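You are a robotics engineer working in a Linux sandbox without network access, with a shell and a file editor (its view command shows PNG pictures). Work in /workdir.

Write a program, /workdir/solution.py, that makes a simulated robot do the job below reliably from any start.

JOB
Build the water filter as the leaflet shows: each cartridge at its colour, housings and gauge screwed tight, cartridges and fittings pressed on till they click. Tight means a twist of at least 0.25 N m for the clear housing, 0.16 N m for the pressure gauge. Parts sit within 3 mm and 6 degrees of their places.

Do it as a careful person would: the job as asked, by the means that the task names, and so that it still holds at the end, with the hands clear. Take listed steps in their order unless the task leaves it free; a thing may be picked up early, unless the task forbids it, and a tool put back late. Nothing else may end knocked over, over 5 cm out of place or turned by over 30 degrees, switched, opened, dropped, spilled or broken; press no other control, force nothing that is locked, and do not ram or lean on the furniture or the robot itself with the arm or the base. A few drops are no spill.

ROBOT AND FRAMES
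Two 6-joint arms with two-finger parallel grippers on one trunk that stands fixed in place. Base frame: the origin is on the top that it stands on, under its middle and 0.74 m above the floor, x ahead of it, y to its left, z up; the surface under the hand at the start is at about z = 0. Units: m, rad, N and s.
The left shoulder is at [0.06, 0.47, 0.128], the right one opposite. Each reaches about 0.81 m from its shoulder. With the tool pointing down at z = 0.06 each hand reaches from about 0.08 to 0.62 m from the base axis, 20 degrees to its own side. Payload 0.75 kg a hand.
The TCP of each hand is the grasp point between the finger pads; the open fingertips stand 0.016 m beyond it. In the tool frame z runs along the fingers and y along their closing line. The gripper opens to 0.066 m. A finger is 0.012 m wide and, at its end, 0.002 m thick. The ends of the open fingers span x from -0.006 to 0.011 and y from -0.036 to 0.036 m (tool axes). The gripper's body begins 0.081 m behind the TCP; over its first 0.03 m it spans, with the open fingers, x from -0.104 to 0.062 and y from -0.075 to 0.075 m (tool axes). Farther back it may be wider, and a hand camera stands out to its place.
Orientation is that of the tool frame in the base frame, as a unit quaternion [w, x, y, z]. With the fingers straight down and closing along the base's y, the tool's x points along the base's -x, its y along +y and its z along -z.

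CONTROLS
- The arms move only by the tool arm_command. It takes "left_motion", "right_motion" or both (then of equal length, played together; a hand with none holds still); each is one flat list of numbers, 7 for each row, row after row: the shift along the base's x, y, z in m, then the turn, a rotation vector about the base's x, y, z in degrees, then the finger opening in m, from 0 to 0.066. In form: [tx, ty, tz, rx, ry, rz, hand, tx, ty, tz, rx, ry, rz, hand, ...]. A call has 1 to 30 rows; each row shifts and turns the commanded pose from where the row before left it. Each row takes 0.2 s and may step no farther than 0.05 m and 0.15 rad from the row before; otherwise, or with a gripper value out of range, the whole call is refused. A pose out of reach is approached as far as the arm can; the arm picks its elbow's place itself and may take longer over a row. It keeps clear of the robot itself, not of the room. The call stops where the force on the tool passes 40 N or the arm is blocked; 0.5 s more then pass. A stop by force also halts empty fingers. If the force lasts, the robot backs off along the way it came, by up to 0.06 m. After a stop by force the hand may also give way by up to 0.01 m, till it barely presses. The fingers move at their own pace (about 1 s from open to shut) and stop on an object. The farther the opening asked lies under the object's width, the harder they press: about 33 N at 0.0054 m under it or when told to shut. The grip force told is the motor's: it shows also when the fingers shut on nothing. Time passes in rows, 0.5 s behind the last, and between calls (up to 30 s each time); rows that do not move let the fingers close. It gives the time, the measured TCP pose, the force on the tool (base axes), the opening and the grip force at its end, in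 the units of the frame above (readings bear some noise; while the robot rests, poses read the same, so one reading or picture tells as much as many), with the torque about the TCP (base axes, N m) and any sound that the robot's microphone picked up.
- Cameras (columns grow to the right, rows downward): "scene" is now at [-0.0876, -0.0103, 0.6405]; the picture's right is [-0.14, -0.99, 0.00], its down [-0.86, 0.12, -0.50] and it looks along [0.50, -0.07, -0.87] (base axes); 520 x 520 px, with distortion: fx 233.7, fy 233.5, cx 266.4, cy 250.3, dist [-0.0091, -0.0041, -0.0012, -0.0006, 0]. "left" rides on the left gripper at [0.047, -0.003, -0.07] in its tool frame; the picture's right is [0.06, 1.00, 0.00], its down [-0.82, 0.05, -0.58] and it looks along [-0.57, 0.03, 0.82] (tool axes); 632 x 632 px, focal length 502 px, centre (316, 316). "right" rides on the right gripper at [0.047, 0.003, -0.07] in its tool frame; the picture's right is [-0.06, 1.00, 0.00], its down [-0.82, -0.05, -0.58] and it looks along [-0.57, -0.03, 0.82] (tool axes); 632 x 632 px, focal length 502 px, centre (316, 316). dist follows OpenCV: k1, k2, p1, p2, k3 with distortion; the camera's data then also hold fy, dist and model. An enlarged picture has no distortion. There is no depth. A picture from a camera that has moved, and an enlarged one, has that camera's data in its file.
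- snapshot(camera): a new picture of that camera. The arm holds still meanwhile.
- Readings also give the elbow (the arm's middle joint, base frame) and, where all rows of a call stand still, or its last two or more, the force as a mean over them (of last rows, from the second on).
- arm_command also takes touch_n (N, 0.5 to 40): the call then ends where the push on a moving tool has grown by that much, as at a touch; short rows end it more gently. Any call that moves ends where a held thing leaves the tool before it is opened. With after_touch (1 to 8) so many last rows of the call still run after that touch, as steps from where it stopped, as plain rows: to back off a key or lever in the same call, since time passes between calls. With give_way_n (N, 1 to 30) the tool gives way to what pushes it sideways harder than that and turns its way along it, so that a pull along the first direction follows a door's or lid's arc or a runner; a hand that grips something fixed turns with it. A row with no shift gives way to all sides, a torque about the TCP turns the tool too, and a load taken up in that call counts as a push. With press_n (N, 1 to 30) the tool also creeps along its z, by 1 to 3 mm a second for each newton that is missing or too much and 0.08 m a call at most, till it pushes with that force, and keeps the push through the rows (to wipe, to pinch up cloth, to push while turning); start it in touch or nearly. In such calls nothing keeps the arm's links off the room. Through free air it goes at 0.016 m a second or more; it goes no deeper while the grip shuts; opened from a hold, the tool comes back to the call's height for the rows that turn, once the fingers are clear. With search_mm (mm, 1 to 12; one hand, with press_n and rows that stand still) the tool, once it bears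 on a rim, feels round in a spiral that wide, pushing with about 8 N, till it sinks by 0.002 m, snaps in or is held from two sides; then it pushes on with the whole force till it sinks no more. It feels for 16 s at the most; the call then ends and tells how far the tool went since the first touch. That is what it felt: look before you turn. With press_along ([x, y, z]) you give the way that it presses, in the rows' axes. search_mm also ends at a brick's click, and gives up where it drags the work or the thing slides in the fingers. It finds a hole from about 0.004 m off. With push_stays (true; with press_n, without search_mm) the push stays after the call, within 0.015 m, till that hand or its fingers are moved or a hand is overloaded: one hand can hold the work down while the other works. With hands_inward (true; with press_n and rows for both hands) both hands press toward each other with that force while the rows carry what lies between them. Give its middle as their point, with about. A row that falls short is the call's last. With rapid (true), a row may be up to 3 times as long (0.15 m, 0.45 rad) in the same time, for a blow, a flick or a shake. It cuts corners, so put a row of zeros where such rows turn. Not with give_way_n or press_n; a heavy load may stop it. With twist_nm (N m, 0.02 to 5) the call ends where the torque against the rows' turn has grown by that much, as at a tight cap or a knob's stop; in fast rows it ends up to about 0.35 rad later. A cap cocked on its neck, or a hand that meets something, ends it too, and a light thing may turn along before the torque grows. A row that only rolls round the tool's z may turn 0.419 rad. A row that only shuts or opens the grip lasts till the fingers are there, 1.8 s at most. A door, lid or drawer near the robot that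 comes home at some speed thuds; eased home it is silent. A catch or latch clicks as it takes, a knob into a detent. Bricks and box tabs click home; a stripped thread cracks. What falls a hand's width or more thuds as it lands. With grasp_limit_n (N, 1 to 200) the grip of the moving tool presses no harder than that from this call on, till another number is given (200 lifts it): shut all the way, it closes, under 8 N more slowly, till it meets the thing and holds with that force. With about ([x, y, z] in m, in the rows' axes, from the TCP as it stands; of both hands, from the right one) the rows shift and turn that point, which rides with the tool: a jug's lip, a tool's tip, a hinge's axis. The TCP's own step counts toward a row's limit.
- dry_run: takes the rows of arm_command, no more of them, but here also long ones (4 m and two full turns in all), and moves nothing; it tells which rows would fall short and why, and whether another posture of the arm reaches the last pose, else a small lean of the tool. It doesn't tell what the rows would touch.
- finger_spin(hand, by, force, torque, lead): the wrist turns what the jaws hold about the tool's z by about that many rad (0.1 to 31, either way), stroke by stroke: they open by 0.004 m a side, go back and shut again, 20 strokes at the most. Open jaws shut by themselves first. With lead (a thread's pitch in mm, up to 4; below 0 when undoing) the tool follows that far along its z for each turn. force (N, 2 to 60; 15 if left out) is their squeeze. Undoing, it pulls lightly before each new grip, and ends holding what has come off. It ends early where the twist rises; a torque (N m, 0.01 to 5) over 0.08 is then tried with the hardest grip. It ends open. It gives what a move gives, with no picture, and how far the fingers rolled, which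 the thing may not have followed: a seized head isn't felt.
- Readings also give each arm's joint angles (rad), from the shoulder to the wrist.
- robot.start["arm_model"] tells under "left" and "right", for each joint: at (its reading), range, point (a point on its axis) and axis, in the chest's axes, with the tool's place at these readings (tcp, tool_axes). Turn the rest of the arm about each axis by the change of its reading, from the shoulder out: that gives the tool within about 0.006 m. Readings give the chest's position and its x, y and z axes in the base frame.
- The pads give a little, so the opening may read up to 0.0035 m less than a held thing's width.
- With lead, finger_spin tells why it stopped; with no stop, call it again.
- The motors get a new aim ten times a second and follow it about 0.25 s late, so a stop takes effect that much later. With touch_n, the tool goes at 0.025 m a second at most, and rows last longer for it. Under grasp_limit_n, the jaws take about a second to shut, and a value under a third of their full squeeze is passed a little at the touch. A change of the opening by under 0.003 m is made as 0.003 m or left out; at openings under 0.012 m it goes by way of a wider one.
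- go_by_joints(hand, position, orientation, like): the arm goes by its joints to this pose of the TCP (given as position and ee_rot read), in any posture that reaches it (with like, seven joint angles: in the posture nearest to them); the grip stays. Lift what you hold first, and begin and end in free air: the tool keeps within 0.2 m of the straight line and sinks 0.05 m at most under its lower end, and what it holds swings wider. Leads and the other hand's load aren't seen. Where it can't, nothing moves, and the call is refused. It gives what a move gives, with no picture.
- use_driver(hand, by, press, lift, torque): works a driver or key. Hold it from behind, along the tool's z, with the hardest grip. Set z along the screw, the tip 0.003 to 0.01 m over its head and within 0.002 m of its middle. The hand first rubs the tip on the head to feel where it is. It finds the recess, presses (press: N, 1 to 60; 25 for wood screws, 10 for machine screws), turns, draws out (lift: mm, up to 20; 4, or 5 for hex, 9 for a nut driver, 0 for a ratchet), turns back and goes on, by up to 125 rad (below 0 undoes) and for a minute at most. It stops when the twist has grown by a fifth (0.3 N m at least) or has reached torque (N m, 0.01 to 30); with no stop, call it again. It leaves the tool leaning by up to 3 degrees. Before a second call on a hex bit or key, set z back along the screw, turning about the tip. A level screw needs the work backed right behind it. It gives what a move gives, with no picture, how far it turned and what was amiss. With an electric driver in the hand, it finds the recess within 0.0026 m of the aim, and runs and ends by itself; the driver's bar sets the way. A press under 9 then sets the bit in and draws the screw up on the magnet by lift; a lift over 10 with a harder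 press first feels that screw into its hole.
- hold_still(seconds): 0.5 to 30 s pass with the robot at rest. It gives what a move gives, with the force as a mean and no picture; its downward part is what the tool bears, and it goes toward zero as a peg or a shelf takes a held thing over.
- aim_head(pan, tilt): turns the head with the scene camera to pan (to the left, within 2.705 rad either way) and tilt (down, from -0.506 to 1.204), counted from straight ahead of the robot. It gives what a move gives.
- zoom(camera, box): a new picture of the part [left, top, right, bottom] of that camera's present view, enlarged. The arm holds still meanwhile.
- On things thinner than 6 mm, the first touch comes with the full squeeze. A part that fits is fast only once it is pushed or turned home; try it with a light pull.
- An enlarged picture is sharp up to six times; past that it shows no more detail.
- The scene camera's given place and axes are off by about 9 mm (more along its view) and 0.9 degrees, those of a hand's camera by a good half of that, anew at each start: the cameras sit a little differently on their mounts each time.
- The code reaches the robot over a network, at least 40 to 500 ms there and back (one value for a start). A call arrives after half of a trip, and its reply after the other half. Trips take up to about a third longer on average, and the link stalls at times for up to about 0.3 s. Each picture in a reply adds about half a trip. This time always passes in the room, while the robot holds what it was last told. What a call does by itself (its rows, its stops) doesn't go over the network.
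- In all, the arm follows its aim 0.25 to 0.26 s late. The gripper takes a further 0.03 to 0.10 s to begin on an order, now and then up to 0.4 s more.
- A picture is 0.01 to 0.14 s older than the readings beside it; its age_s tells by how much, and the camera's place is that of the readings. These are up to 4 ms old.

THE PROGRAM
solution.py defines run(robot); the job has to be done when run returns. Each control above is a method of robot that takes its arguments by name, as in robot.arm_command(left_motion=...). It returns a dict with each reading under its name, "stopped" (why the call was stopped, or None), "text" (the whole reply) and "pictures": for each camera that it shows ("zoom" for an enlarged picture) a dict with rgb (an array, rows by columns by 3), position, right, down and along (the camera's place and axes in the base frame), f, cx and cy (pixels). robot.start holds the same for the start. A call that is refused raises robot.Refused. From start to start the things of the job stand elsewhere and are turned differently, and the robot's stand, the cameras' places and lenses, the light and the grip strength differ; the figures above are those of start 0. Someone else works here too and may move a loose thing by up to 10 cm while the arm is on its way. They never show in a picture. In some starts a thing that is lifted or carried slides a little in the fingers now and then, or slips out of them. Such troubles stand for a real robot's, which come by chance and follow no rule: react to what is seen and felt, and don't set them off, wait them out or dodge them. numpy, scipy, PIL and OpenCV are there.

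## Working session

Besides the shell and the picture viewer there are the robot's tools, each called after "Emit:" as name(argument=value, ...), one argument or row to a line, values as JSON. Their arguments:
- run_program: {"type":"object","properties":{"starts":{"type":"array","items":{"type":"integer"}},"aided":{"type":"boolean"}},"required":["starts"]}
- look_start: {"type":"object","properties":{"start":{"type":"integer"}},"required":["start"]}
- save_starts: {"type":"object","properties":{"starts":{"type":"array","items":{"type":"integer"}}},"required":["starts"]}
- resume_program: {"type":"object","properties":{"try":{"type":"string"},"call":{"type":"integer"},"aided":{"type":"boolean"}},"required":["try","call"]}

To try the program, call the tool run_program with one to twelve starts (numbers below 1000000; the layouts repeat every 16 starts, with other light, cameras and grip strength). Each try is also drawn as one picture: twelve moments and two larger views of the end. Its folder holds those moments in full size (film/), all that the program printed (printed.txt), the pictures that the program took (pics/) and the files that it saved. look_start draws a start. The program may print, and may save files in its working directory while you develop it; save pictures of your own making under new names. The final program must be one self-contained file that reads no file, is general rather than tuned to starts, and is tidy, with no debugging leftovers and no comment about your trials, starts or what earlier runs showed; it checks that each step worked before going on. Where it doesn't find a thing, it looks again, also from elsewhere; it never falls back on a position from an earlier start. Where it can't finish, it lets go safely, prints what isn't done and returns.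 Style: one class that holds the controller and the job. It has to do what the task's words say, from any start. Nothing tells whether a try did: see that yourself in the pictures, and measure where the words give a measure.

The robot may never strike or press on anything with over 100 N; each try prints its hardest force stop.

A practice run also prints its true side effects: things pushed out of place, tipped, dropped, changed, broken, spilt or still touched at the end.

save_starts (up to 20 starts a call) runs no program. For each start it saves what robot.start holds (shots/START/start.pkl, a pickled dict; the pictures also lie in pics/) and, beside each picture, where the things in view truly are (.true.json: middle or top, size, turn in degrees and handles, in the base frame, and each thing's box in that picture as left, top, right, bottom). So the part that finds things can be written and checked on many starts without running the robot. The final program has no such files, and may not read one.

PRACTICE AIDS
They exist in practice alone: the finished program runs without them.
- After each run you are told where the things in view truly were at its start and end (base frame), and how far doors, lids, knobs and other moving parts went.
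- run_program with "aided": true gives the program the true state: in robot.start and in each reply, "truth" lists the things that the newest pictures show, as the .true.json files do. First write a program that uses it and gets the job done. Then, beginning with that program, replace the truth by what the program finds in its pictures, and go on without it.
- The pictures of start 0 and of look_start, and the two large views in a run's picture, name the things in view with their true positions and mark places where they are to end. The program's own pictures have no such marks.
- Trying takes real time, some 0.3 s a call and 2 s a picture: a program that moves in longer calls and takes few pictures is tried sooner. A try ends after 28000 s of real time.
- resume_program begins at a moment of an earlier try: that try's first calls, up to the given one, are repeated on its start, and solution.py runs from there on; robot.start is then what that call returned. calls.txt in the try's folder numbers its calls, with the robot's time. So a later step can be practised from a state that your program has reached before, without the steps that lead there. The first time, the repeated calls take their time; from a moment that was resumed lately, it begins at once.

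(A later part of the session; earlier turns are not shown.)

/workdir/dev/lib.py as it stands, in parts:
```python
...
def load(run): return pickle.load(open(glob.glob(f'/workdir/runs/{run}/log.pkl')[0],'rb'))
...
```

Emit:
run_program(
  starts=[2,4,7],
  aided=true,
)

```text
start 2: the program ran to its end; ended at 942 s after 553 calls; force stops 30, the hardest at 53 N; side effects: wf spout is still touched; picture: runs/018_start2/film.png
truly, at the start (base frame, m): red seal ring middle [0.449, -0.014, 0.015], turned -78.0 degrees; red seal ring middle [0.464, -0.084, 0.015], turned -78.0 degrees; red seal ring middle [0.479, -0.155, 0.015], turned -78.0 degrees; white cartridge middle [0.213, 0.296, 0.044], turned 139.0 degrees; clear housing middle [0.116, -0.274, 0.064], turned 18.0 degrees; black cartridge middle [0.095, 0.18, 0.044], turned -46.0 degrees; clear housing middle [0.295, -0.295, 0.064], turned -19.0 degrees; green cartridge middle [0.31, 0.26, 0.044], turned -154.0 degrees; clear housing middle [0.438, -0.252, 0.064], turned 136.0 degrees; inlet elbow middle [0.394, 0.263, 0.018], turned 179.0 degrees; blue knob middle [0.375, -0.394, 0.014], turned 100.0 degrees; swan neck spout middle [0.085, -0.098, 0.07], turned 148.0 degrees; yellow month wheel middle [0.132, 0.044, 0.007], turned 42.0 degrees; pressure gauge middle [0.422, 0.429, 0.017], turned -165.0 degrees; filter base middle [0.315, 0.0, 0.035], turned -90.0 degrees; ring rest middle [0.464, -0.084, 0.006], turned -78.0 degrees
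truly, at the end (base frame, m): red seal ring middle [0.332, 0.112, 0.05], turned -116.0 degrees; red seal ring middle [0.147, 0.115, 0.003], turned -31.0 degrees; red seal ring middle [0.147, -0.001, 0.003], turned -71.0 degrees; white cartridge middle [0.213, 0.296, 0.044], turned 139.0 degrees; clear housing middle [0.116, -0.274, 0.064], turned 18.0 degrees; black cartridge middle [0.095, 0.18, 0.044], turned -46.0 degrees; clear housing middle [0.295, -0.295, 0.064], turned -19.0 degrees; green cartridge middle [0.31, 0.26, 0.044], turned -154.0 degrees; clear housing middle [0.438, -0.252, 0.064], turned 136.0 degrees; inlet elbow middle [0.345, 0.208, 0.051], turned -88.0 degrees; blue knob middle [0.28, -0.112, 0.047], turned 150.0 degrees; swan neck spout middle [0.186, -0.391, 0.065], turned -157.0 degrees; yellow month wheel middle [0.268, 0.04, 0.04], turned -13.0 degrees; pressure gauge middle [0.272, 0.192, 0.05], turned 146.0 degrees; foot gasket middle [0.215, -0.56, 0.014], turned -90.0 degrees; foot flange middle [0.305, -0.58, 0.006], turned -90.0 degrees
rm stopped: stopped in row 2 (left hand): the force on the tool passed its limit at 43 N (the readings are from after the stop); the commanded pose is now the measured one
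housing: the left arm stopped: stopped in row 2 (left hand): the force on the tool passed its limit at 41 N (the readings are from after the stop); the commanded pose is now the measured one
housing: the left arm stopped: stopped in row 2 (left hand): the force on the tool passed its limit at 43 N (the readings are from after the stop); the commanded pose is now the measured one
not done: housing
housing: the left arm stopped: stopped in row 2 (left hand): the force on the tool passed its limit at 45 N (the readings are from after the stop); the commanded pose is now the measured one
housing: the left arm stopped: stopped in row 2 (left hand): the force on the tool passed its limit at 43 N (the readings are from after the stop); the commanded pose is now the measured one
housing: the left arm stopped: stopped in row 2 (left hand): the force on the tool passed its limit at 46 N (the readings are from after the stop); the commanded pose is now the measured one
housing: the left arm stopped: stopped in row 2 (left hand): the force on the tool passed its limit at 51 N (the readings are from after the stop); the commanded pose is now the measured one
not done: housing
housing: the left arm stopped: stopped in row 2 (left hand): the force on the tool passed its limit at 50 N (the readings are from after the stop); the commanded pose is now the measured one
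housing: the left arm stopped: stopped in row 2 (left hand): the force on the tool passed its limit at 46 N (the readings are from after the stop); the commanded pose is now the measured one
housing: the left arm stopped: stopped in row 2 (left hand): the force on the tool passed its limit at 47 N (the readings are from after the stop); the commanded pose is now the measured one
housing: the left arm stopped: stopped in row 2 (left hand): the force on the tool passed its limit at 48 N (the readings are from after the stop); the commanded pose is now the measured one
not done: housing
spout: the left arm stopped: stopped in row 2 (left hand): the force on the tool passed its limit at 42 N (the readings are from after the stop); the commanded pose is now the measured one
spout: the spout does not lie in the fingers as it should
spout: the spout does not lie in the fingers as it should
spout: the base is not where it was
not done: spout
cpu 65

start 4: the program ran to its end; ended at 1454 s after 769 calls; force stops 27, the hardest at 52 N; side effects: wf spout is still touched; picture: runs/018_start4/film.png
truly, at the start (base frame, m): red seal ring middle [0.54, -0.013, 0.015], turned -93.0 degrees; red seal ring middle [0.536, -0.084, 0.015], turned -93.0 degrees; red seal ring middle [0.531, -0.156, 0.015], turned -93.0 degrees; white cartridge middle [0.331, 0.273, 0.044], turned -148.0 degrees; clear housing middle [0.207, -0.241, 0.064], turned -25.0 degrees; black cartridge middle [0.256, 0.207, 0.044], turned -44.0 degrees; clear housing middle [0.26, -0.343, 0.064], turned -61.0 degrees; green cartridge middle [0.445, 0.196, 0.044], turned 124.0 degrees; clear housing middle [0.498, -0.248, 0.064], turned -87.0 degrees; inlet elbow middle [0.207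, 0.397, 0.018], turned -48.0 degrees; blue knob middle [0.425, -0.465, 0.014], turned -32.0 degrees; swan neck spout middle [0.393, -0.311, 0.07], turned 117.0 degrees; yellow month wheel middle [0.185, 0.296, 0.007], turned -155.0 degrees; pressure gauge middle [0.479, 0.384, 0.017], turned -106.0 degrees; filter base middle [0.365, -0.05, 0.035], turned -90.0 degrees; ring rest middle [0.536, -0.084, 0.006], turned -93.0 degrees
truly, at the end (base frame, m): red seal ring middle [0.539, -0.013, 0.015], turned -94.0 degrees; red seal ring middle [0.134, -0.127, 0.003], turned -26.0 degrees; red seal ring middle [0.373, 0.024, 0.05], turned -72.0 degrees; white cartridge middle [0.331, 0.273, 0.044], turned -148.0 degrees; clear housing middle [0.207, -0.241, 0.064], turned -25.0 degrees; black cartridge middle [0.256, 0.207, 0.044], turned -44.0 degrees; clear housing middle [0.371, -0.131, 0.103], turned 134.0 degrees; green cartridge middle [0.445, 0.196, 0.044], turned 124.0 degrees; clear housing middle [0.3, -0.29, 0.027], turned -69.0 degrees; inlet elbow middle [0.168, 0.359, 0.018], turned -70.0 degrees; blue knob middle [0.314, -0.202, 0.047], turned -5.0 degrees; swan neck spout middle [0.199, -0.384, 0.063], turned -150.0 degrees; yellow month wheel middle [0.304, -0.05, 0.04], turned -141.0 degrees; pressure gauge middle [0.31, 0.102, 0.05], turned -162.0 degrees; foot gasket middle [0.265, -0.61, 0.014], turned -90.0 degrees; slip ring middle [0.265, -0.68, 0.016], turned -90.0 degrees
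 the right arm stopped: stopped in row 2 (right hand): the force on the tool passed its limit at 44 N (the readings are from after the stop); the commanded pose is now the measured one
green cartridge: the right arm stopped: stopped in row 2 (right hand): the force on the tool passed its limit at 52 N (the readings are from after the stop); the commanded pose is now the measured one
not done: green cartridge
housing: the right arm stopped: stopped in row 2 (right hand): the force on the tool passed its limit at 42 N (the readings are from after the stop); the commanded pose is now the measured one
housing: the right arm stopped: stopped in row 2 (right hand): the force on the tool passed its limit at 45 N (the readings are from after the stop); the commanded pose is now the measured one
housing: the right arm stopped: stopped in row 2 (right hand): the force on the tool passed its limit at 40 N (the readings are from after the stop); the commanded pose is now the measured one
housing: the right arm stopped: stopped in row 2 (right hand): the force on the tool passed its limit at 42 N (the readings are from after the stop); the commanded pose is now the measured one
not done: housing
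housing: the right arm stopped: stopped in row 2 (right hand): the force on the tool passed its limit at 49 N (the readings are from after the stop); the commanded pose is now the measured one
housing: the right arm stopped: stopped in row 2 (right hand): the force on the tool passed its limit at 41 N (the readings are from after the stop); the commanded pose is now the measured one
housing: the right arm stopped: stopped in row 2 (right hand): the force on the tool passed its limit at 40 N (the readings are from after the stop); the commanded pose is now the measured one
housing: the right arm stopped: stopped in row 2 (right hand): the force on the tool passed its limit at 51 N (the readings are from after the stop); the commanded pose is now the measured one
not done: housing
housing: the base is not where it was
housing: the base is not where it was
housing: the housing is not on its seat
housing: the base is not where it was
not done: housing
spout: the right arm stopped: stopped in row 3 (right hand): the force on the tool passed its limit at 40 N (the readings are from after the stop); the commanded pose is now the measured one
spout: the right arm stopped: out of reach
spout: the right arm stopped: out of reach
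spout: the base is not where it was
not done: spout
cpu 80

start 7: the program ran to its end; ended at 553 s after 291 calls; force stops 1, the hardest at 40 N; side effects: wf seal2 is still touched; picture: runs/018_start7/film.png
truly, at the start (base frame, m): red seal ring middle [0.482, 0.043, 0.015], turned -90.0 degrees; red seal ring middle [0.482, -0.029, 0.015], turned -90.0 degrees; red seal ring middle [0.482, -0.101, 0.015], turned -90.0 degrees; white cartridge middle [0.386, 0.256, 0.044], turned 96.0 degrees; clear housing middle [0.067, -0.17, 0.064], turned -167.0 degrees; black cartridge middle [0.194, 0.232, 0.044], turned 80.0 degrees; clear housing middle [0.282, -0.254, 0.064], turned -178.0 degrees; green cartridge middle [0.447, 0.228, 0.044], turned -76.0 degrees; clear housing middle [0.571, -0.271, 0.064], turned 163.0 degrees; inlet elbow middle [0.196, -0.065, 0.018], turned -77.0 degrees; blue knob middle [0.276, -0.377, 0.014], turned -57.0 degrees; swan neck spout middle [0.18, -0.258, 0.07], turned 66.0 degrees; yellow month wheel middle [0.31, 0.304, 0.007], turned 106.0 degrees; pressure gauge middle [0.452, 0.368, 0.017], turned -48.0 degrees; filter base middle [0.365, 0.0, 0.035], turned -90.0 degrees; leaflet middle [0.629, 0.32, 0.133], turned -90.0 degrees
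truly, at the end (base frame, m): red seal ring middle [0.388, 0.091, 0.05], turned -148.0 degrees; red seal ring middle [0.483, -0.029, 0.015], turned -90.0 degrees; red seal ring middle [0.116, -0.079, 0.02], turned 97.0 degrees; white cartridge middle [0.386, 0.256, 0.044], turned 96.0 degrees; clear housing middle [0.067, -0.17, 0.064], turned -167.0 degrees; black cartridge middle [0.194, 0.232, 0.044], turned 80.0 degrees; clear housing middle [0.282, -0.254, 0.064], turned -178.0 degrees; green cartridge middle [0.447, 0.228, 0.044], turned -76.0 degrees; clear housing middle [0.571, -0.271, 0.064], turned 163.0 degrees; inlet elbow middle [0.389, 0.174, 0.051], turned -87.0 degrees; blue knob middle [0.327, -0.146, 0.047], turned -37.0 degrees; swan neck spout middle [0.18, -0.258, 0.07], turned 66.0 degrees; yellow month wheel middle [0.314, 0.005, 0.04], turned 117.0 degrees; pressure gauge middle [0.316, 0.157, 0.05], turned -139.0 degrees; filter base middle [0.36, 0.007, 0.035], turned -88.0 degrees; ring rest middle [0.483, -0.029, 0.006], turned -90.0 degrees
 out of reach
ring: the right arm stopped: out of reach
ring: the right arm stopped: out of reach
not done: ring
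ring: the right arm stopped: out of reach
ring: the right arm stopped: out of reach
ring: the right arm stopped: out of reach
ring: the right arm stopped: out of reach
not done: ring
white cartridge: the right arm stopped: out of reach
white cartridge: the right arm stopped: out of reach
white cartridge: the right arm stopped: out of reach
white cartridge: the right arm stopped: out of reach
not done: white cartridge
black cartridge: the right arm stopped: out of reach
black cartridge: the right arm stopped: out of reach
black cartridge: the right arm stopped: out of reach
black cartridge: the right arm stopped: out of reach
not done: black cartridge
green cartridge: the right arm stopped: out of reach
green cartridge: the right arm stopped: out of reach
green cartridge: the right arm stopped: out of reach
green cartridge: the right arm stopped: out of reach
not done: green cartridge
housing: the right arm stopped: out of reach
housing: the right arm stopped: out of reach
housing: the right arm stopped: out of reach
housing: the right arm stopped: out of reach
not done: housing
housing: the right arm stopped: out of reach
housing: the right arm stopped: out of reach
housing: the right arm stopped: out of reach
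housing: the right arm stopped: out of reach
not done: housing
housing: the right arm stopped: out of reach
housing: the right arm stopped: out of reach
housing: the right arm stopped: out of reach
housing: the right arm stopped: out of reach
not done: housing
spout: the right arm stopped: out of reach
spout: the right arm stopped: out of reach
spout: the right arm stopped: out of reach
spout: the right arm stopped: out of reach
not done: spout
st):
  File "solution.py", line 1375, in run
    try: _run(rec)
         ~~~~^^^^^
  File "solution.py", line 1304, in run
    FilterBuilder(robot).build()
    ~~~~~~~~~~~~~~~~~~~~~~~~~~^^
  File "solution.py", line 1299, in build
    self.free_hands()
    ~~~~~~~~~~~~~~~^^
  File "solution.py", line 1264, in free_hands
    self.travel(arm, shifted(target, HOVER * Z) @ inv(arm.hold))
    ~~~~~~~~~~~^^^^^^^^^^^^^^^^^^^^^^^^^^^^^^^^^^^^^^^^^^^^^^^^^
  File "solution.py", line 994, in travel
    self.move(arm, *leg)
    ~~~~~~~~~^^^^^^^^^^^
  File "solution.py", line 679, in move
    raise Setback(f'the {arm.hand} arm stopped: {stopped}')
<run_path>.Setback: the right arm stopped: out of reach

cpu 55
```

```bash
cd /workdir; head -120 runs/018_start7/trace.txt | cut -c1-170
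```

```text
29   calibrate left [-0.4  0.5  0.9  1.4 -0.7  2. ] [-4.8 5.5 -8.3] [-13.7 -11.2 2.4] q0.81
51   calibrate right [0.2 0.  0.1 0.5 1.3 2.2] [-4.5 2.8 8.1] [6.1 -9.6 -0.2] q0.69
53 == gauge t98 cpu17
63   survey missing [] q-0.31
63   plan left gauge at [0.443 0.363] tilt0 c0.0 seat
66   locate err[-2.5 3.5 1.7] lean0/0 q0.84
69   settle [-0.8 0.0 -0.2]
76   check_hold err[1.0 1.6 0.8] lean1/0 w0.0386 q0.82
76   base_in [-0.7 2.3 1.3]
79   settle [0.6 -0.3 0.8]
80     arm_ the left went: [-0.0011, 0.0012, -0.0062]|row 5 (left hand): it sank and bears again, or is held from two sides; the commanded pose is no
85   base_in [-0.3 2.4 1.1]
85   inspect rel[1.1 -0.9 3.1] err[0.9 -0.7 -1.9] lean1/0 q0.62
85 == gauge t150 cpu25
89   locate err[0.4 0.9 0.1] lean1/0 q0.57
93   settle [0.2 0.1 -0.1]
94     fing fingers rolled: 15.184
95     fing fingers rolled: 4.398|stopped: the twist at the wrist rose to the torque asked for
99   base_in [-1.5 1.5 0.1]
99   inspect rel[-0.0 -0.0 0.4] err[2.9 0.1 0.4] lean0/0 q0.56
99 == knob t267 cpu26
102   survey missing [] q0.43
102   plan right knob at [ 0.275 -0.383] tilt0 c0.0 seat
105   locate err[-1.2 0.3 -0.5] lean0/0 q0.45
108   settle [-0.0 0.0 -1.2]
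115   check_hold err[-0.1 0.3 0.5] lean2/0 w0.0325 q0.36
115   base_in [-2.2 -0.3 0.8]
118   settle [0.2 0.0 -2.1]
119     arm_ the right went: [-0.0001, 0.0001, -0.0121]|heard: snap|row 5 (right hand): it sank and bears again, or is held from two sides; the commanded pose is n
124   base_in [-2.2 -0.4 0.7]
124   inspect rel[-0.1 -0.4 2.0] err[-0.1 -0.4 1.5] lean0/0 q0.38
124 == wheel t300 cpu27
128   survey missing [] q0.42
128   plan left wheel at [0.3   0.297] tilt0 c0.0 seat
131   locate err[-1.8 1.9 1.7] lean0/0 q0.86
134   settle [0.6 0.1 -0.5]
141   check_hold err[1.3 2.0 0.7] lean1/1 w0.0289 q0.83
141   base_in [-0.4 2.5 -0.2]
144   settle [-0.3 0.2 -4.2]
145     arm_ the left went: [0.0, -0.0003, -0.0011]|heard: snap|row 5 (left hand): it sank and bears again, or is held from two sides; the commanded pose is no
150   base_in [-0.3 2.6 0.1]
150   inspect rel[-0.3 0.1 1.3] err[1.7 0.1 0.8] lean0/0 q0.92
150 == elbow t338 cpu29
153   survey missing [] q0.42
153   plan left elbow at [ 0.194 -0.08 ] tilt0 c0.4 seat
156   locate err[2.1 -0.7 -0.1] lean0/0 dyaw0.1 q0.66
161   settle [0.5 0.1 0.5]
168   check_hold err[-0.7 -0.2 0.9] lean3/0 dyaw-0.2 w0.0238 q0.46
168   base_in [-1.9 0.5 0.3]
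171   settle [0.6 -0.4 -0.3]
172     arm_ the left went: [-0.0007, 0.0003, -0.013]|heard: snap|row 5 (left hand): it sank and bears again, or is held from two sides; the commanded pose is no
177   base_in [-1.9 0.1 0.3]
177   inspect rel[0.4 0.0 0.7] err[2.9 -0.1 0.6] lean0/0 dyaw-0.5 yaw0.5 q0.39
177 == ring t380 cpu31
181   survey missing [] q0.43
181   plan left ring at [0.477 0.038] tilt8 c3.3 seat
184   locate err[0.6 3.3 0.2] lean0/0 q1.00
187   settle [-0.2 0.4 0.3]
194   check_hold err[-0.1 1.2 1.6] lean9/1 w0.0055 q1.00
194   base_in [-0.9 2.0 0.1]
198   settle [2.2 -1.0 0.9]
201   settle [-0.7 0.4 -1.0]
204   settle [-0.6 1.3 0.9]
209   base_in [-0.8 1.6 0.0]
209   inspect rel[2.0 6.8 11.4] err[1.0 -3.8 -2.9] lean25/31 q1.00
209 == ring t420 cpu34
216   settle [-2.5 -2.6 0.9]
219     arm_ row 4 (left hand): the held thing left the tool; the commanded pose is now the measured one
219 SETBACK the left arm stopped: stopped in row 4 (left hand): the held thing left the tool; the commanded pose is now the measured one
219 == ring t438 cpu34
225   settle [-0.2 0.4 -0.6]
230   base_in [-0.1 0.8 -2.9]
230   inspect rel[-0.2 7.2 12.8] err[-0.1 -1.7 -1.5] lean23/31 q0.84
230 == ring t455 cpu35
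237     arm_ row 2 (left hand): the force on the tool passed its limit at 40 N (the readings are from after 
237 SETBACK the left arm stopped: stopped in row 2 (left hand): the force on the tool passed its limit at 40 N (the readings are from after the stop); the commanded pose 
237 == ring t470 cpu35
241   survey missing [] q0.43
241   plan right ring at [ 0.478 -0.107] tilt0 c3.1 seat
244   locate err[0.4 -0.9 0.2] lean0/0 q1.00
247   settle [0.1 0.4 1.4]
254   check_hold err[-1.2 -0.4 7.8] lean13/0 w0.0059 q1.00
254 SETBACK the base is not where it was
256     arm_ right hand out of reach, approached as far as the arm can: row 13 (row 13: the arm would meet t
257     arm_ right hand out of reach, approached as far as the arm can: row 1 (row 1: the arm would meet the
258     arm_ right hand out of reach, approached as far as the arm can: row 1 (row 1: the arm would meet the
259     arm_ right hand out of reach, approached as far as the arm can: row 1 (row 1: the arm would meet the
260     arm_ right hand out of reach, approached as far as the arm can: row 1 (row 1: the arm would meet the
261     arm_ right hand out of reach, approached as far as the arm can: row 1 (row 1: the arm would meet the
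262     arm_ right hand out of reach, approached as far as the arm can: row 1 (row 1: the arm would meet the
263     arm_ right hand out of reach, approached as far as the arm can: row 1 (row 1: the arm would meet the
264     arm_ right hand out of reach, approached as far as the arm can: row 1 (row 1: the arm would meet the
265     arm_ right hand out of reach, approached as far as the arm can: row 1 (row 1: the arm would meet the
266     arm_ right hand out of reach, approached as far as the arm can: row 1 (row 1: the arm would meet the
267     arm_ right hand out of reach, approached as far as the arm can: row 1 (row 1: the arm would meet the
268     arm_ right hand out of reach, approached as far as the arm can: row 1 (row 1: the arm would meet the
269     arm_ right hand out of reach, approached as far as the arm can: row 1 (row 1: the arm would meet the
270     arm_ right hand out of reach, approached as far as the arm can: row 1 (row 1: the arm would meet the
271     arm_ right hand out of reach, approached as far as the arm can: row 1 (row 1: the arm would meet the
272     arm_ right hand out of reach, approached as far as the arm can: row 1 (row 1: the arm would meet the
273     arm_ right hand out of reach, approached as far as the arm can: row 1 (row 1: the arm would meet the
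274     arm_ right hand out of reach, approached as far as the arm can: row 1 (row 1: the arm would meet the
275     arm_ right hand out of reach, approached as far as the arm can: row 1 (row 1: the arm would meet the
276     arm_ right hand out of reach, approached as far as the arm can: row 1 (row 1: the arm would meet the
277     arm_ right hand out of reach, approached as far as the arm can: row 1 (row 1: the arm would meet the
278     arm_ right hand out of reach, approached as far as the arm can: row 1 (row 1: the arm would meet the
279     arm_ right hand out of reach, approached as far as the arm can: row 1 (row 1: the arm would meet the
280     arm_ right hand out of reach, approached as far as the arm can: row 1 (row 1: the arm would meet the
281     arm_ right hand out of reach, approached as far as the arm can: row 1 (row 1: the arm would meet the
282     arm_ right hand out of reach, approached as far as the arm can: row 1 (row 1: the arm would meet the
283     arm_ right hand out of reach, approached as far as the arm can: row 1 (row 1: the arm would meet the
284     arm_ right hand out of reach, approached as far as the arm can: row 1 (row 1: the arm would meet the
285     arm_ right hand out of reach, approached as far as the arm can: row 1 (row 1: the arm would meet the
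286     arm_ right hand out of reach, approached as far as the arm can: row 1 (row 1: the arm would meet the
287     arm_ right hand out of reach, approached as far as the arm can: row 1 (row 1: the arm would meet the
288     arm_ right hand out of reach, approached as far as the arm can: row 1 (row 1: the arm would meet the
289     arm_ right hand out of reach, approached as far as the arm can: row 1 (row 1: the arm would meet the
290     arm_ right hand out of reach, approached as far as the arm can: row 1 (row 1: the arm would meet the
291     arm_ right hand out of reach, approached as far as the arm can: row 1 (row 1: the arm would meet the
```

View /workdir/runs/018_start7/film.png

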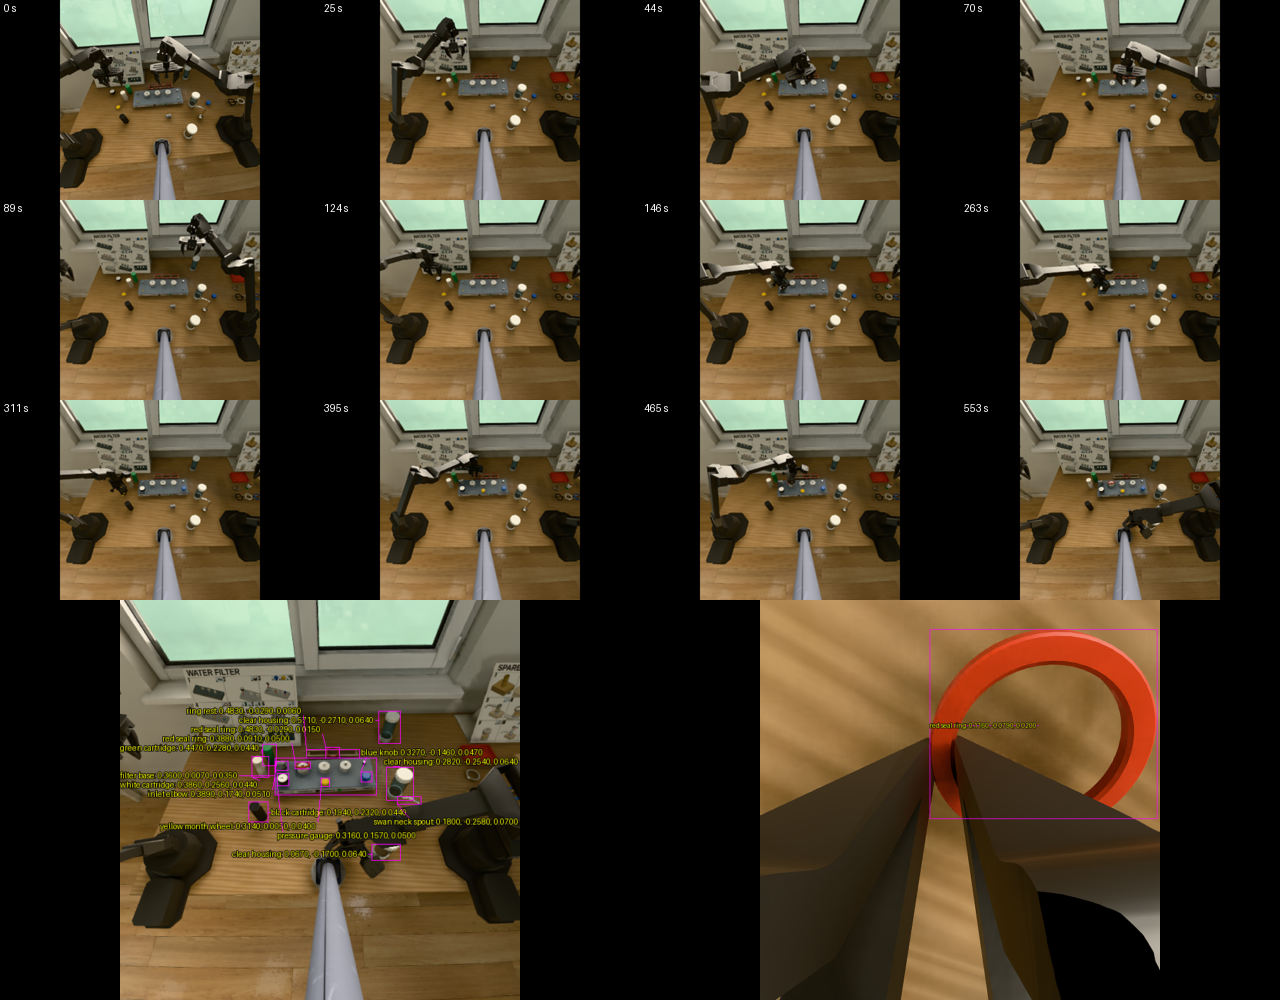

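```bash
cd /workdir && sed -i 's/r\[.text.\].split(.\\n.) if l.startswith/&/' dev/harness.py && for s in 2 4; do echo "#### $s"; grep -v "survey missing \[\]\|base_in" runs/018_start$s/trace.txt | sed 's/; the commanded.*//; s/(the readings.*//; s/it sank and bears again, or is held from two sides/sank/' | head -62 | cut -c1-130; done; python - <<'E'
import pickle
L=pickle.load(open('/workdir/runs/018_start7/log.pkl','rb'))
for i in (256,257,258): print([l for l in L[i][2]['text'].split('\n') if 'reach' in l], L[i][2]['right_position'],L[i][2]['right_ee_rot'])
E
```

```text
#### 2
32   calibrate left [0.  0.6 0.2 2.1 2.3 0.5] [-6.2 -1.4 11.8] [6.1 6.8 2.3] q0.81
57   calibrate right [ 0.2  0.5  0.2 -1.7  1.4 -0.7] [-1.7 0.3 -5.3] [-1.8 2.6 -0.5] q0.66
59 == gauge t110 cpu18
77   plan left gauge at [0.415 0.433] tilt0 c0.0 seat
80   locate err[4.7 -3.4 -0.1] lean0/0 q0.74
85   settle [0.4 -0.8 -0.3]
92   check_hold err[-0.3 -0.6 -0.4] lean1/0 w0.0386 q0.87
94   settle [0.3 0.6 -1.1]
95     arm_ the left went: [-0.002, 0.0019, -0.0066]|row 5 (left hand): sank
100   inspect rel[0.8 -0.8 3.3] err[0.7 -0.7 -1.7] lean1/0 q0.87
100 == gauge t182 cpu27
104   locate err[-0.7 -0.6 -0.5] lean1/0 q0.87
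107   settle [-0.6 -0.4 -0.4]
108     fing fingers rolled: 18.326
109     fing fingers rolled: 0.14|stopped: the twist at the wrist rose to the torque asked for
113   inspect rel[0.8 -0.9 -1.1] err[0.8 -0.7 -1.1] lean1/0 q0.85
113 == knob t286 cpu27
120   plan right knob at [ 0.367 -0.393] tilt0 c0.0 seat
123   locate err[-1.8 -0.7 -0.5] lean0/0 q0.41
128   settle [0.5 -1.0 -0.5]
135   check_hold err[3.0 3.5 -6.8] lean4/1 w0.0323 q0.28
137   settle [-0.1 -0.3 -0.1]
138     arm_ the right went: [0.0008, 0.0013, -0.0054]|heard: snap|row 5 (right hand): sank
143   inspect rel[-0.5 -1.1 1.8] err[-0.5 -1.1 1.3] lean0/0 q0.37
143 == wheel t340 cpu33
147   plan right wheel at [0.125 0.045] tilt0 c0.0 seat
150   locate err[1.5 0.3 0.0] lean0/0 q0.90
155   settle [-0.6 -2.0 -1.5]
162   check_hold err[1.3 -0.5 0.3] lean0/0 w0.0286 q0.83
166   settle [0.2 -0.8 -1.9]
167     arm_ the right went: [-0.0011, -0.0012, -0.0071]|heard: snap|row 5 (right hand): sank
172   inspect rel[-0.6 -0.3 2.1] err[-0.6 -0.3 1.6] lean0/0 q0.88
172 == elbow t386 cpu35
175   plan left elbow at [0.381 0.264] tilt0 c0.9 seat
179   locate err[3.5 -0.0 -0.1] lean0/0 dyaw0.1 q0.64
182   settle [0.2 0.1 -0.5]
189   check_hold err[-0.5 -0.9 -0.5] lean3/1 dyaw-0.1 w0.0238 q0.36
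191   settle [0.5 0.3 0.9]
192     arm_ the left went: [-0.0003, -0.0002, -0.0129]|heard: snap|row 5 (left hand): sank
197   inspect rel[0.4 -0.1 0.6] err[0.1 -0.1 0.5] lean0/0 dyaw-0.4 yaw-0.4 q0.36
197 == ring t430 cpu38
200   plan left ring at [ 0.445 -0.012] tilt8 c3.6 seat
203   locate err[-1.3 -4.7 -1.2] lean0/0 q1.00
208   settle [0.7 -0.9 1.5]
214   check_hold err[-1.1 -1.1 1.1] lean8/1 w0.0059 q0.92
218   settle [1.3 0.4 0.9]
219   settle [-0.2 -0.4 -0.3]
222   settle [-0.8 0.1 0.4]
227   inspect rel[-0.6 -4.8 8.7] err[-0.4 -3.5 -4.6] lean21/25 q1.00
227 == ring t468 cpu40
234   settle [0.6 -0.5 0.9]
239   inspect rel[-3.9 -10.4 12.3] err[-0.3 -1.8 -2.1] lean29/31 q0.99
239 == ring t487 cpu41
246   settle [0.2 -0.7 2.6]
251   inspect rel[-3.0 -8.7 14.3] err[0.5 -0.2 -0.2] lean31/31 q1.00
251 == ring t507 cpu41
256   settle [-0.8 -0.1 -0.3]
261 SETBACK the base is not where it was
261 == ring t525 cpu42
263     arm_ row 3 (left hand): the force on the tool passed its limit at 40 N 
263 SETBACK the left arm stopped: stopped in row 3 (left hand): the force on the tool passed its limit at 40 N 
263 == ring t528 cpu42
#### 4
20   calibrate left [-0.4 -0.1 -0.   3.7 -2.4 -0.9] [-3.1 4.2 -3.9] [-1.1 10.5 -0.7] q0.69
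48   calibrate right [-0.  -0.4 -0.1 -0.4 -2.   0.5] [-0.9 3.8 3.4] [1.6 8.4 -0.9] q0.65
50 == gauge t91 cpu16
60   plan left gauge at [0.49  0.393] tilt0 c0.0 seat
63   locate err[0.3 1.3 1.8] lean0/0 q0.87
66   settle [0.5 -0.4 0.7]
73   check_hold err[1.6 0.0 0.2] lean1/0 w0.0385 q0.77
77   settle [0.1 -0.7 -0.8]
78     arm_ the left went: [-0.0002, 0.0002, -0.0006]
83   inspect rel[0.7 -0.8 3.8] err[0.5 -0.6 -1.3] lean1/0 q0.68
83 == gauge t157 cpu24
87   locate err[0.9 0.3 -0.6] lean1/0 q0.80
91   settle [0.2 0.6 0.4]
92     fing fingers rolled: 15.184
93     fing fingers rolled: 2.897|stopped: the twist at the wrist rose to the torque asked for
97   inspect rel[0.8 -0.6 -0.7] err[2.5 -0.4 -0.7] lean1/0 q0.73
97 == knob t274 cpu25
100   plan right knob at [ 0.434 -0.457] tilt0 c0.0 seat
103   locate err[-0.1 -1.5 -0.5] lean0/0 q0.43
108   settle [0.6 -0.6 0.6]
115   check_hold err[-0.3 -0.4 1.3] lean3/1 w0.0325 q0.38
117   settle [0.3 -0.2 -0.1]
118     arm_ the right went: [0.0001, 0.0001, -0.0053]|row 5 (right hand): sank
123   inspect rel[-0.9 -0.3 3.7] err[-1.0 -0.3 2.2] lean0/0 q0.35
123 == knob t310 cpu27
131   settle [-0.2 0.6 -0.4]
132     arm_ heard: snap
136   inspect rel[-0.8 -0.6 3.2] err[-0.8 -0.6 2.7] lean0/0 q0.35
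136 == wheel t330 cpu27
140   plan left wheel at [0.193 0.302] tilt8 c0.3 seat
143   locate err[0.5 0.6 0.7] lean0/0 q0.88
148   settle [-1.5 1.4 -2.5]
155   check_hold err[1.8 1.0 -0.3] lean1/1 w0.0288 q0.87
158   settle [0.1 -0.1 -4.7]
159     arm_ the left went: [-0.0004, 0.0005, -0.0012]|heard: snap|row 5 (left hand): sank
164   inspect rel[-0.3 -0.0 1.1] err[0.7 -0.0 0.6] lean0/0 q0.89
164 == elbow t372 cpu29
167   plan left elbow at [0.221 0.397] tilt8 c0.4 seat
170   locate err[-0.6 1.1 1.1] lean0/0 dyaw0.3 q0.71
175   settle [-3.2 2.5 -2.0]
182   check_hold err[3.6 3.8 4.4] lean9/4 dyaw-38.3 w0.0222 q0.29
182 SETBACK the base is not where it was
189   settle [-0.0 -2.3 1.5]
192 == elbow t415 cpu32
195   plan left elbow at [0.1   0.238] tilt8 c0.4 seat
198   locate err[2.6 -0.6 -0.2] lean1/0 dyaw-17.4 q0.47
203   settle [-0.7 1.2 -1.3]
210   check_hold err[4.3 1.3 -0.1] lean1/1 dyaw-21.0 w0.0222 q0.30
210 SETBACK the base is not where it was
217   settle [1.0 -1.5 0.8]
220 == elbow t456 cpu34
223   plan left elbow at [0.141 0.118] tilt8 c0.4 seat
227   locate err[1.4 0.6 -0.2] lean0/0 dyaw0.2 q0.69
232   settle [-0.0 -0.3 -0.2]
239   check_hold err[2.6 0.8 0.4] lean0/0 dyaw-9.9 w0.0225 q0.44
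239 SETBACK the base is not where it was
246   settle [0.4 0.8 1.3]
249 == elbow t499 cpu37
252   plan left elbow at [0.14  0.241] tilt8 c0.4 seat
255   locate err[0.4 0.4 0.4] lean0/0 dyaw0.1 q0.72
260   settle [-1.1 0.8 -0.7]
267   check_hold err[1.6 0.7 0.6] lean1/0 dyaw-4.6 w0.0225 q0.47
["right hand out of reach, approached as far as the arm can: row 13 (row 13: the arm would meet the robot's body; short by 0.009 m and 0.087 rad)"] [0.0922, -0.0536, 0.0299] [0.024, 0.943, 0.316, 0.099]
["right hand out of reach, approached as far as the arm can: row 1 (row 1: the arm would meet the robot's body; short by 0.013 m and 0.105 rad)"] [0.0922, -0.0538, 0.03] [0.024, 0.943, 0.316, 0.099]
["right hand out of reach, approached as far as the arm can: row 1 (row 1: the arm would meet the robot's body; short by 0.013 m and 0.105 rad)"] [0.0921, -0.0539, 0.03] [0.024, 0.943, 0.316, 0.099]
```

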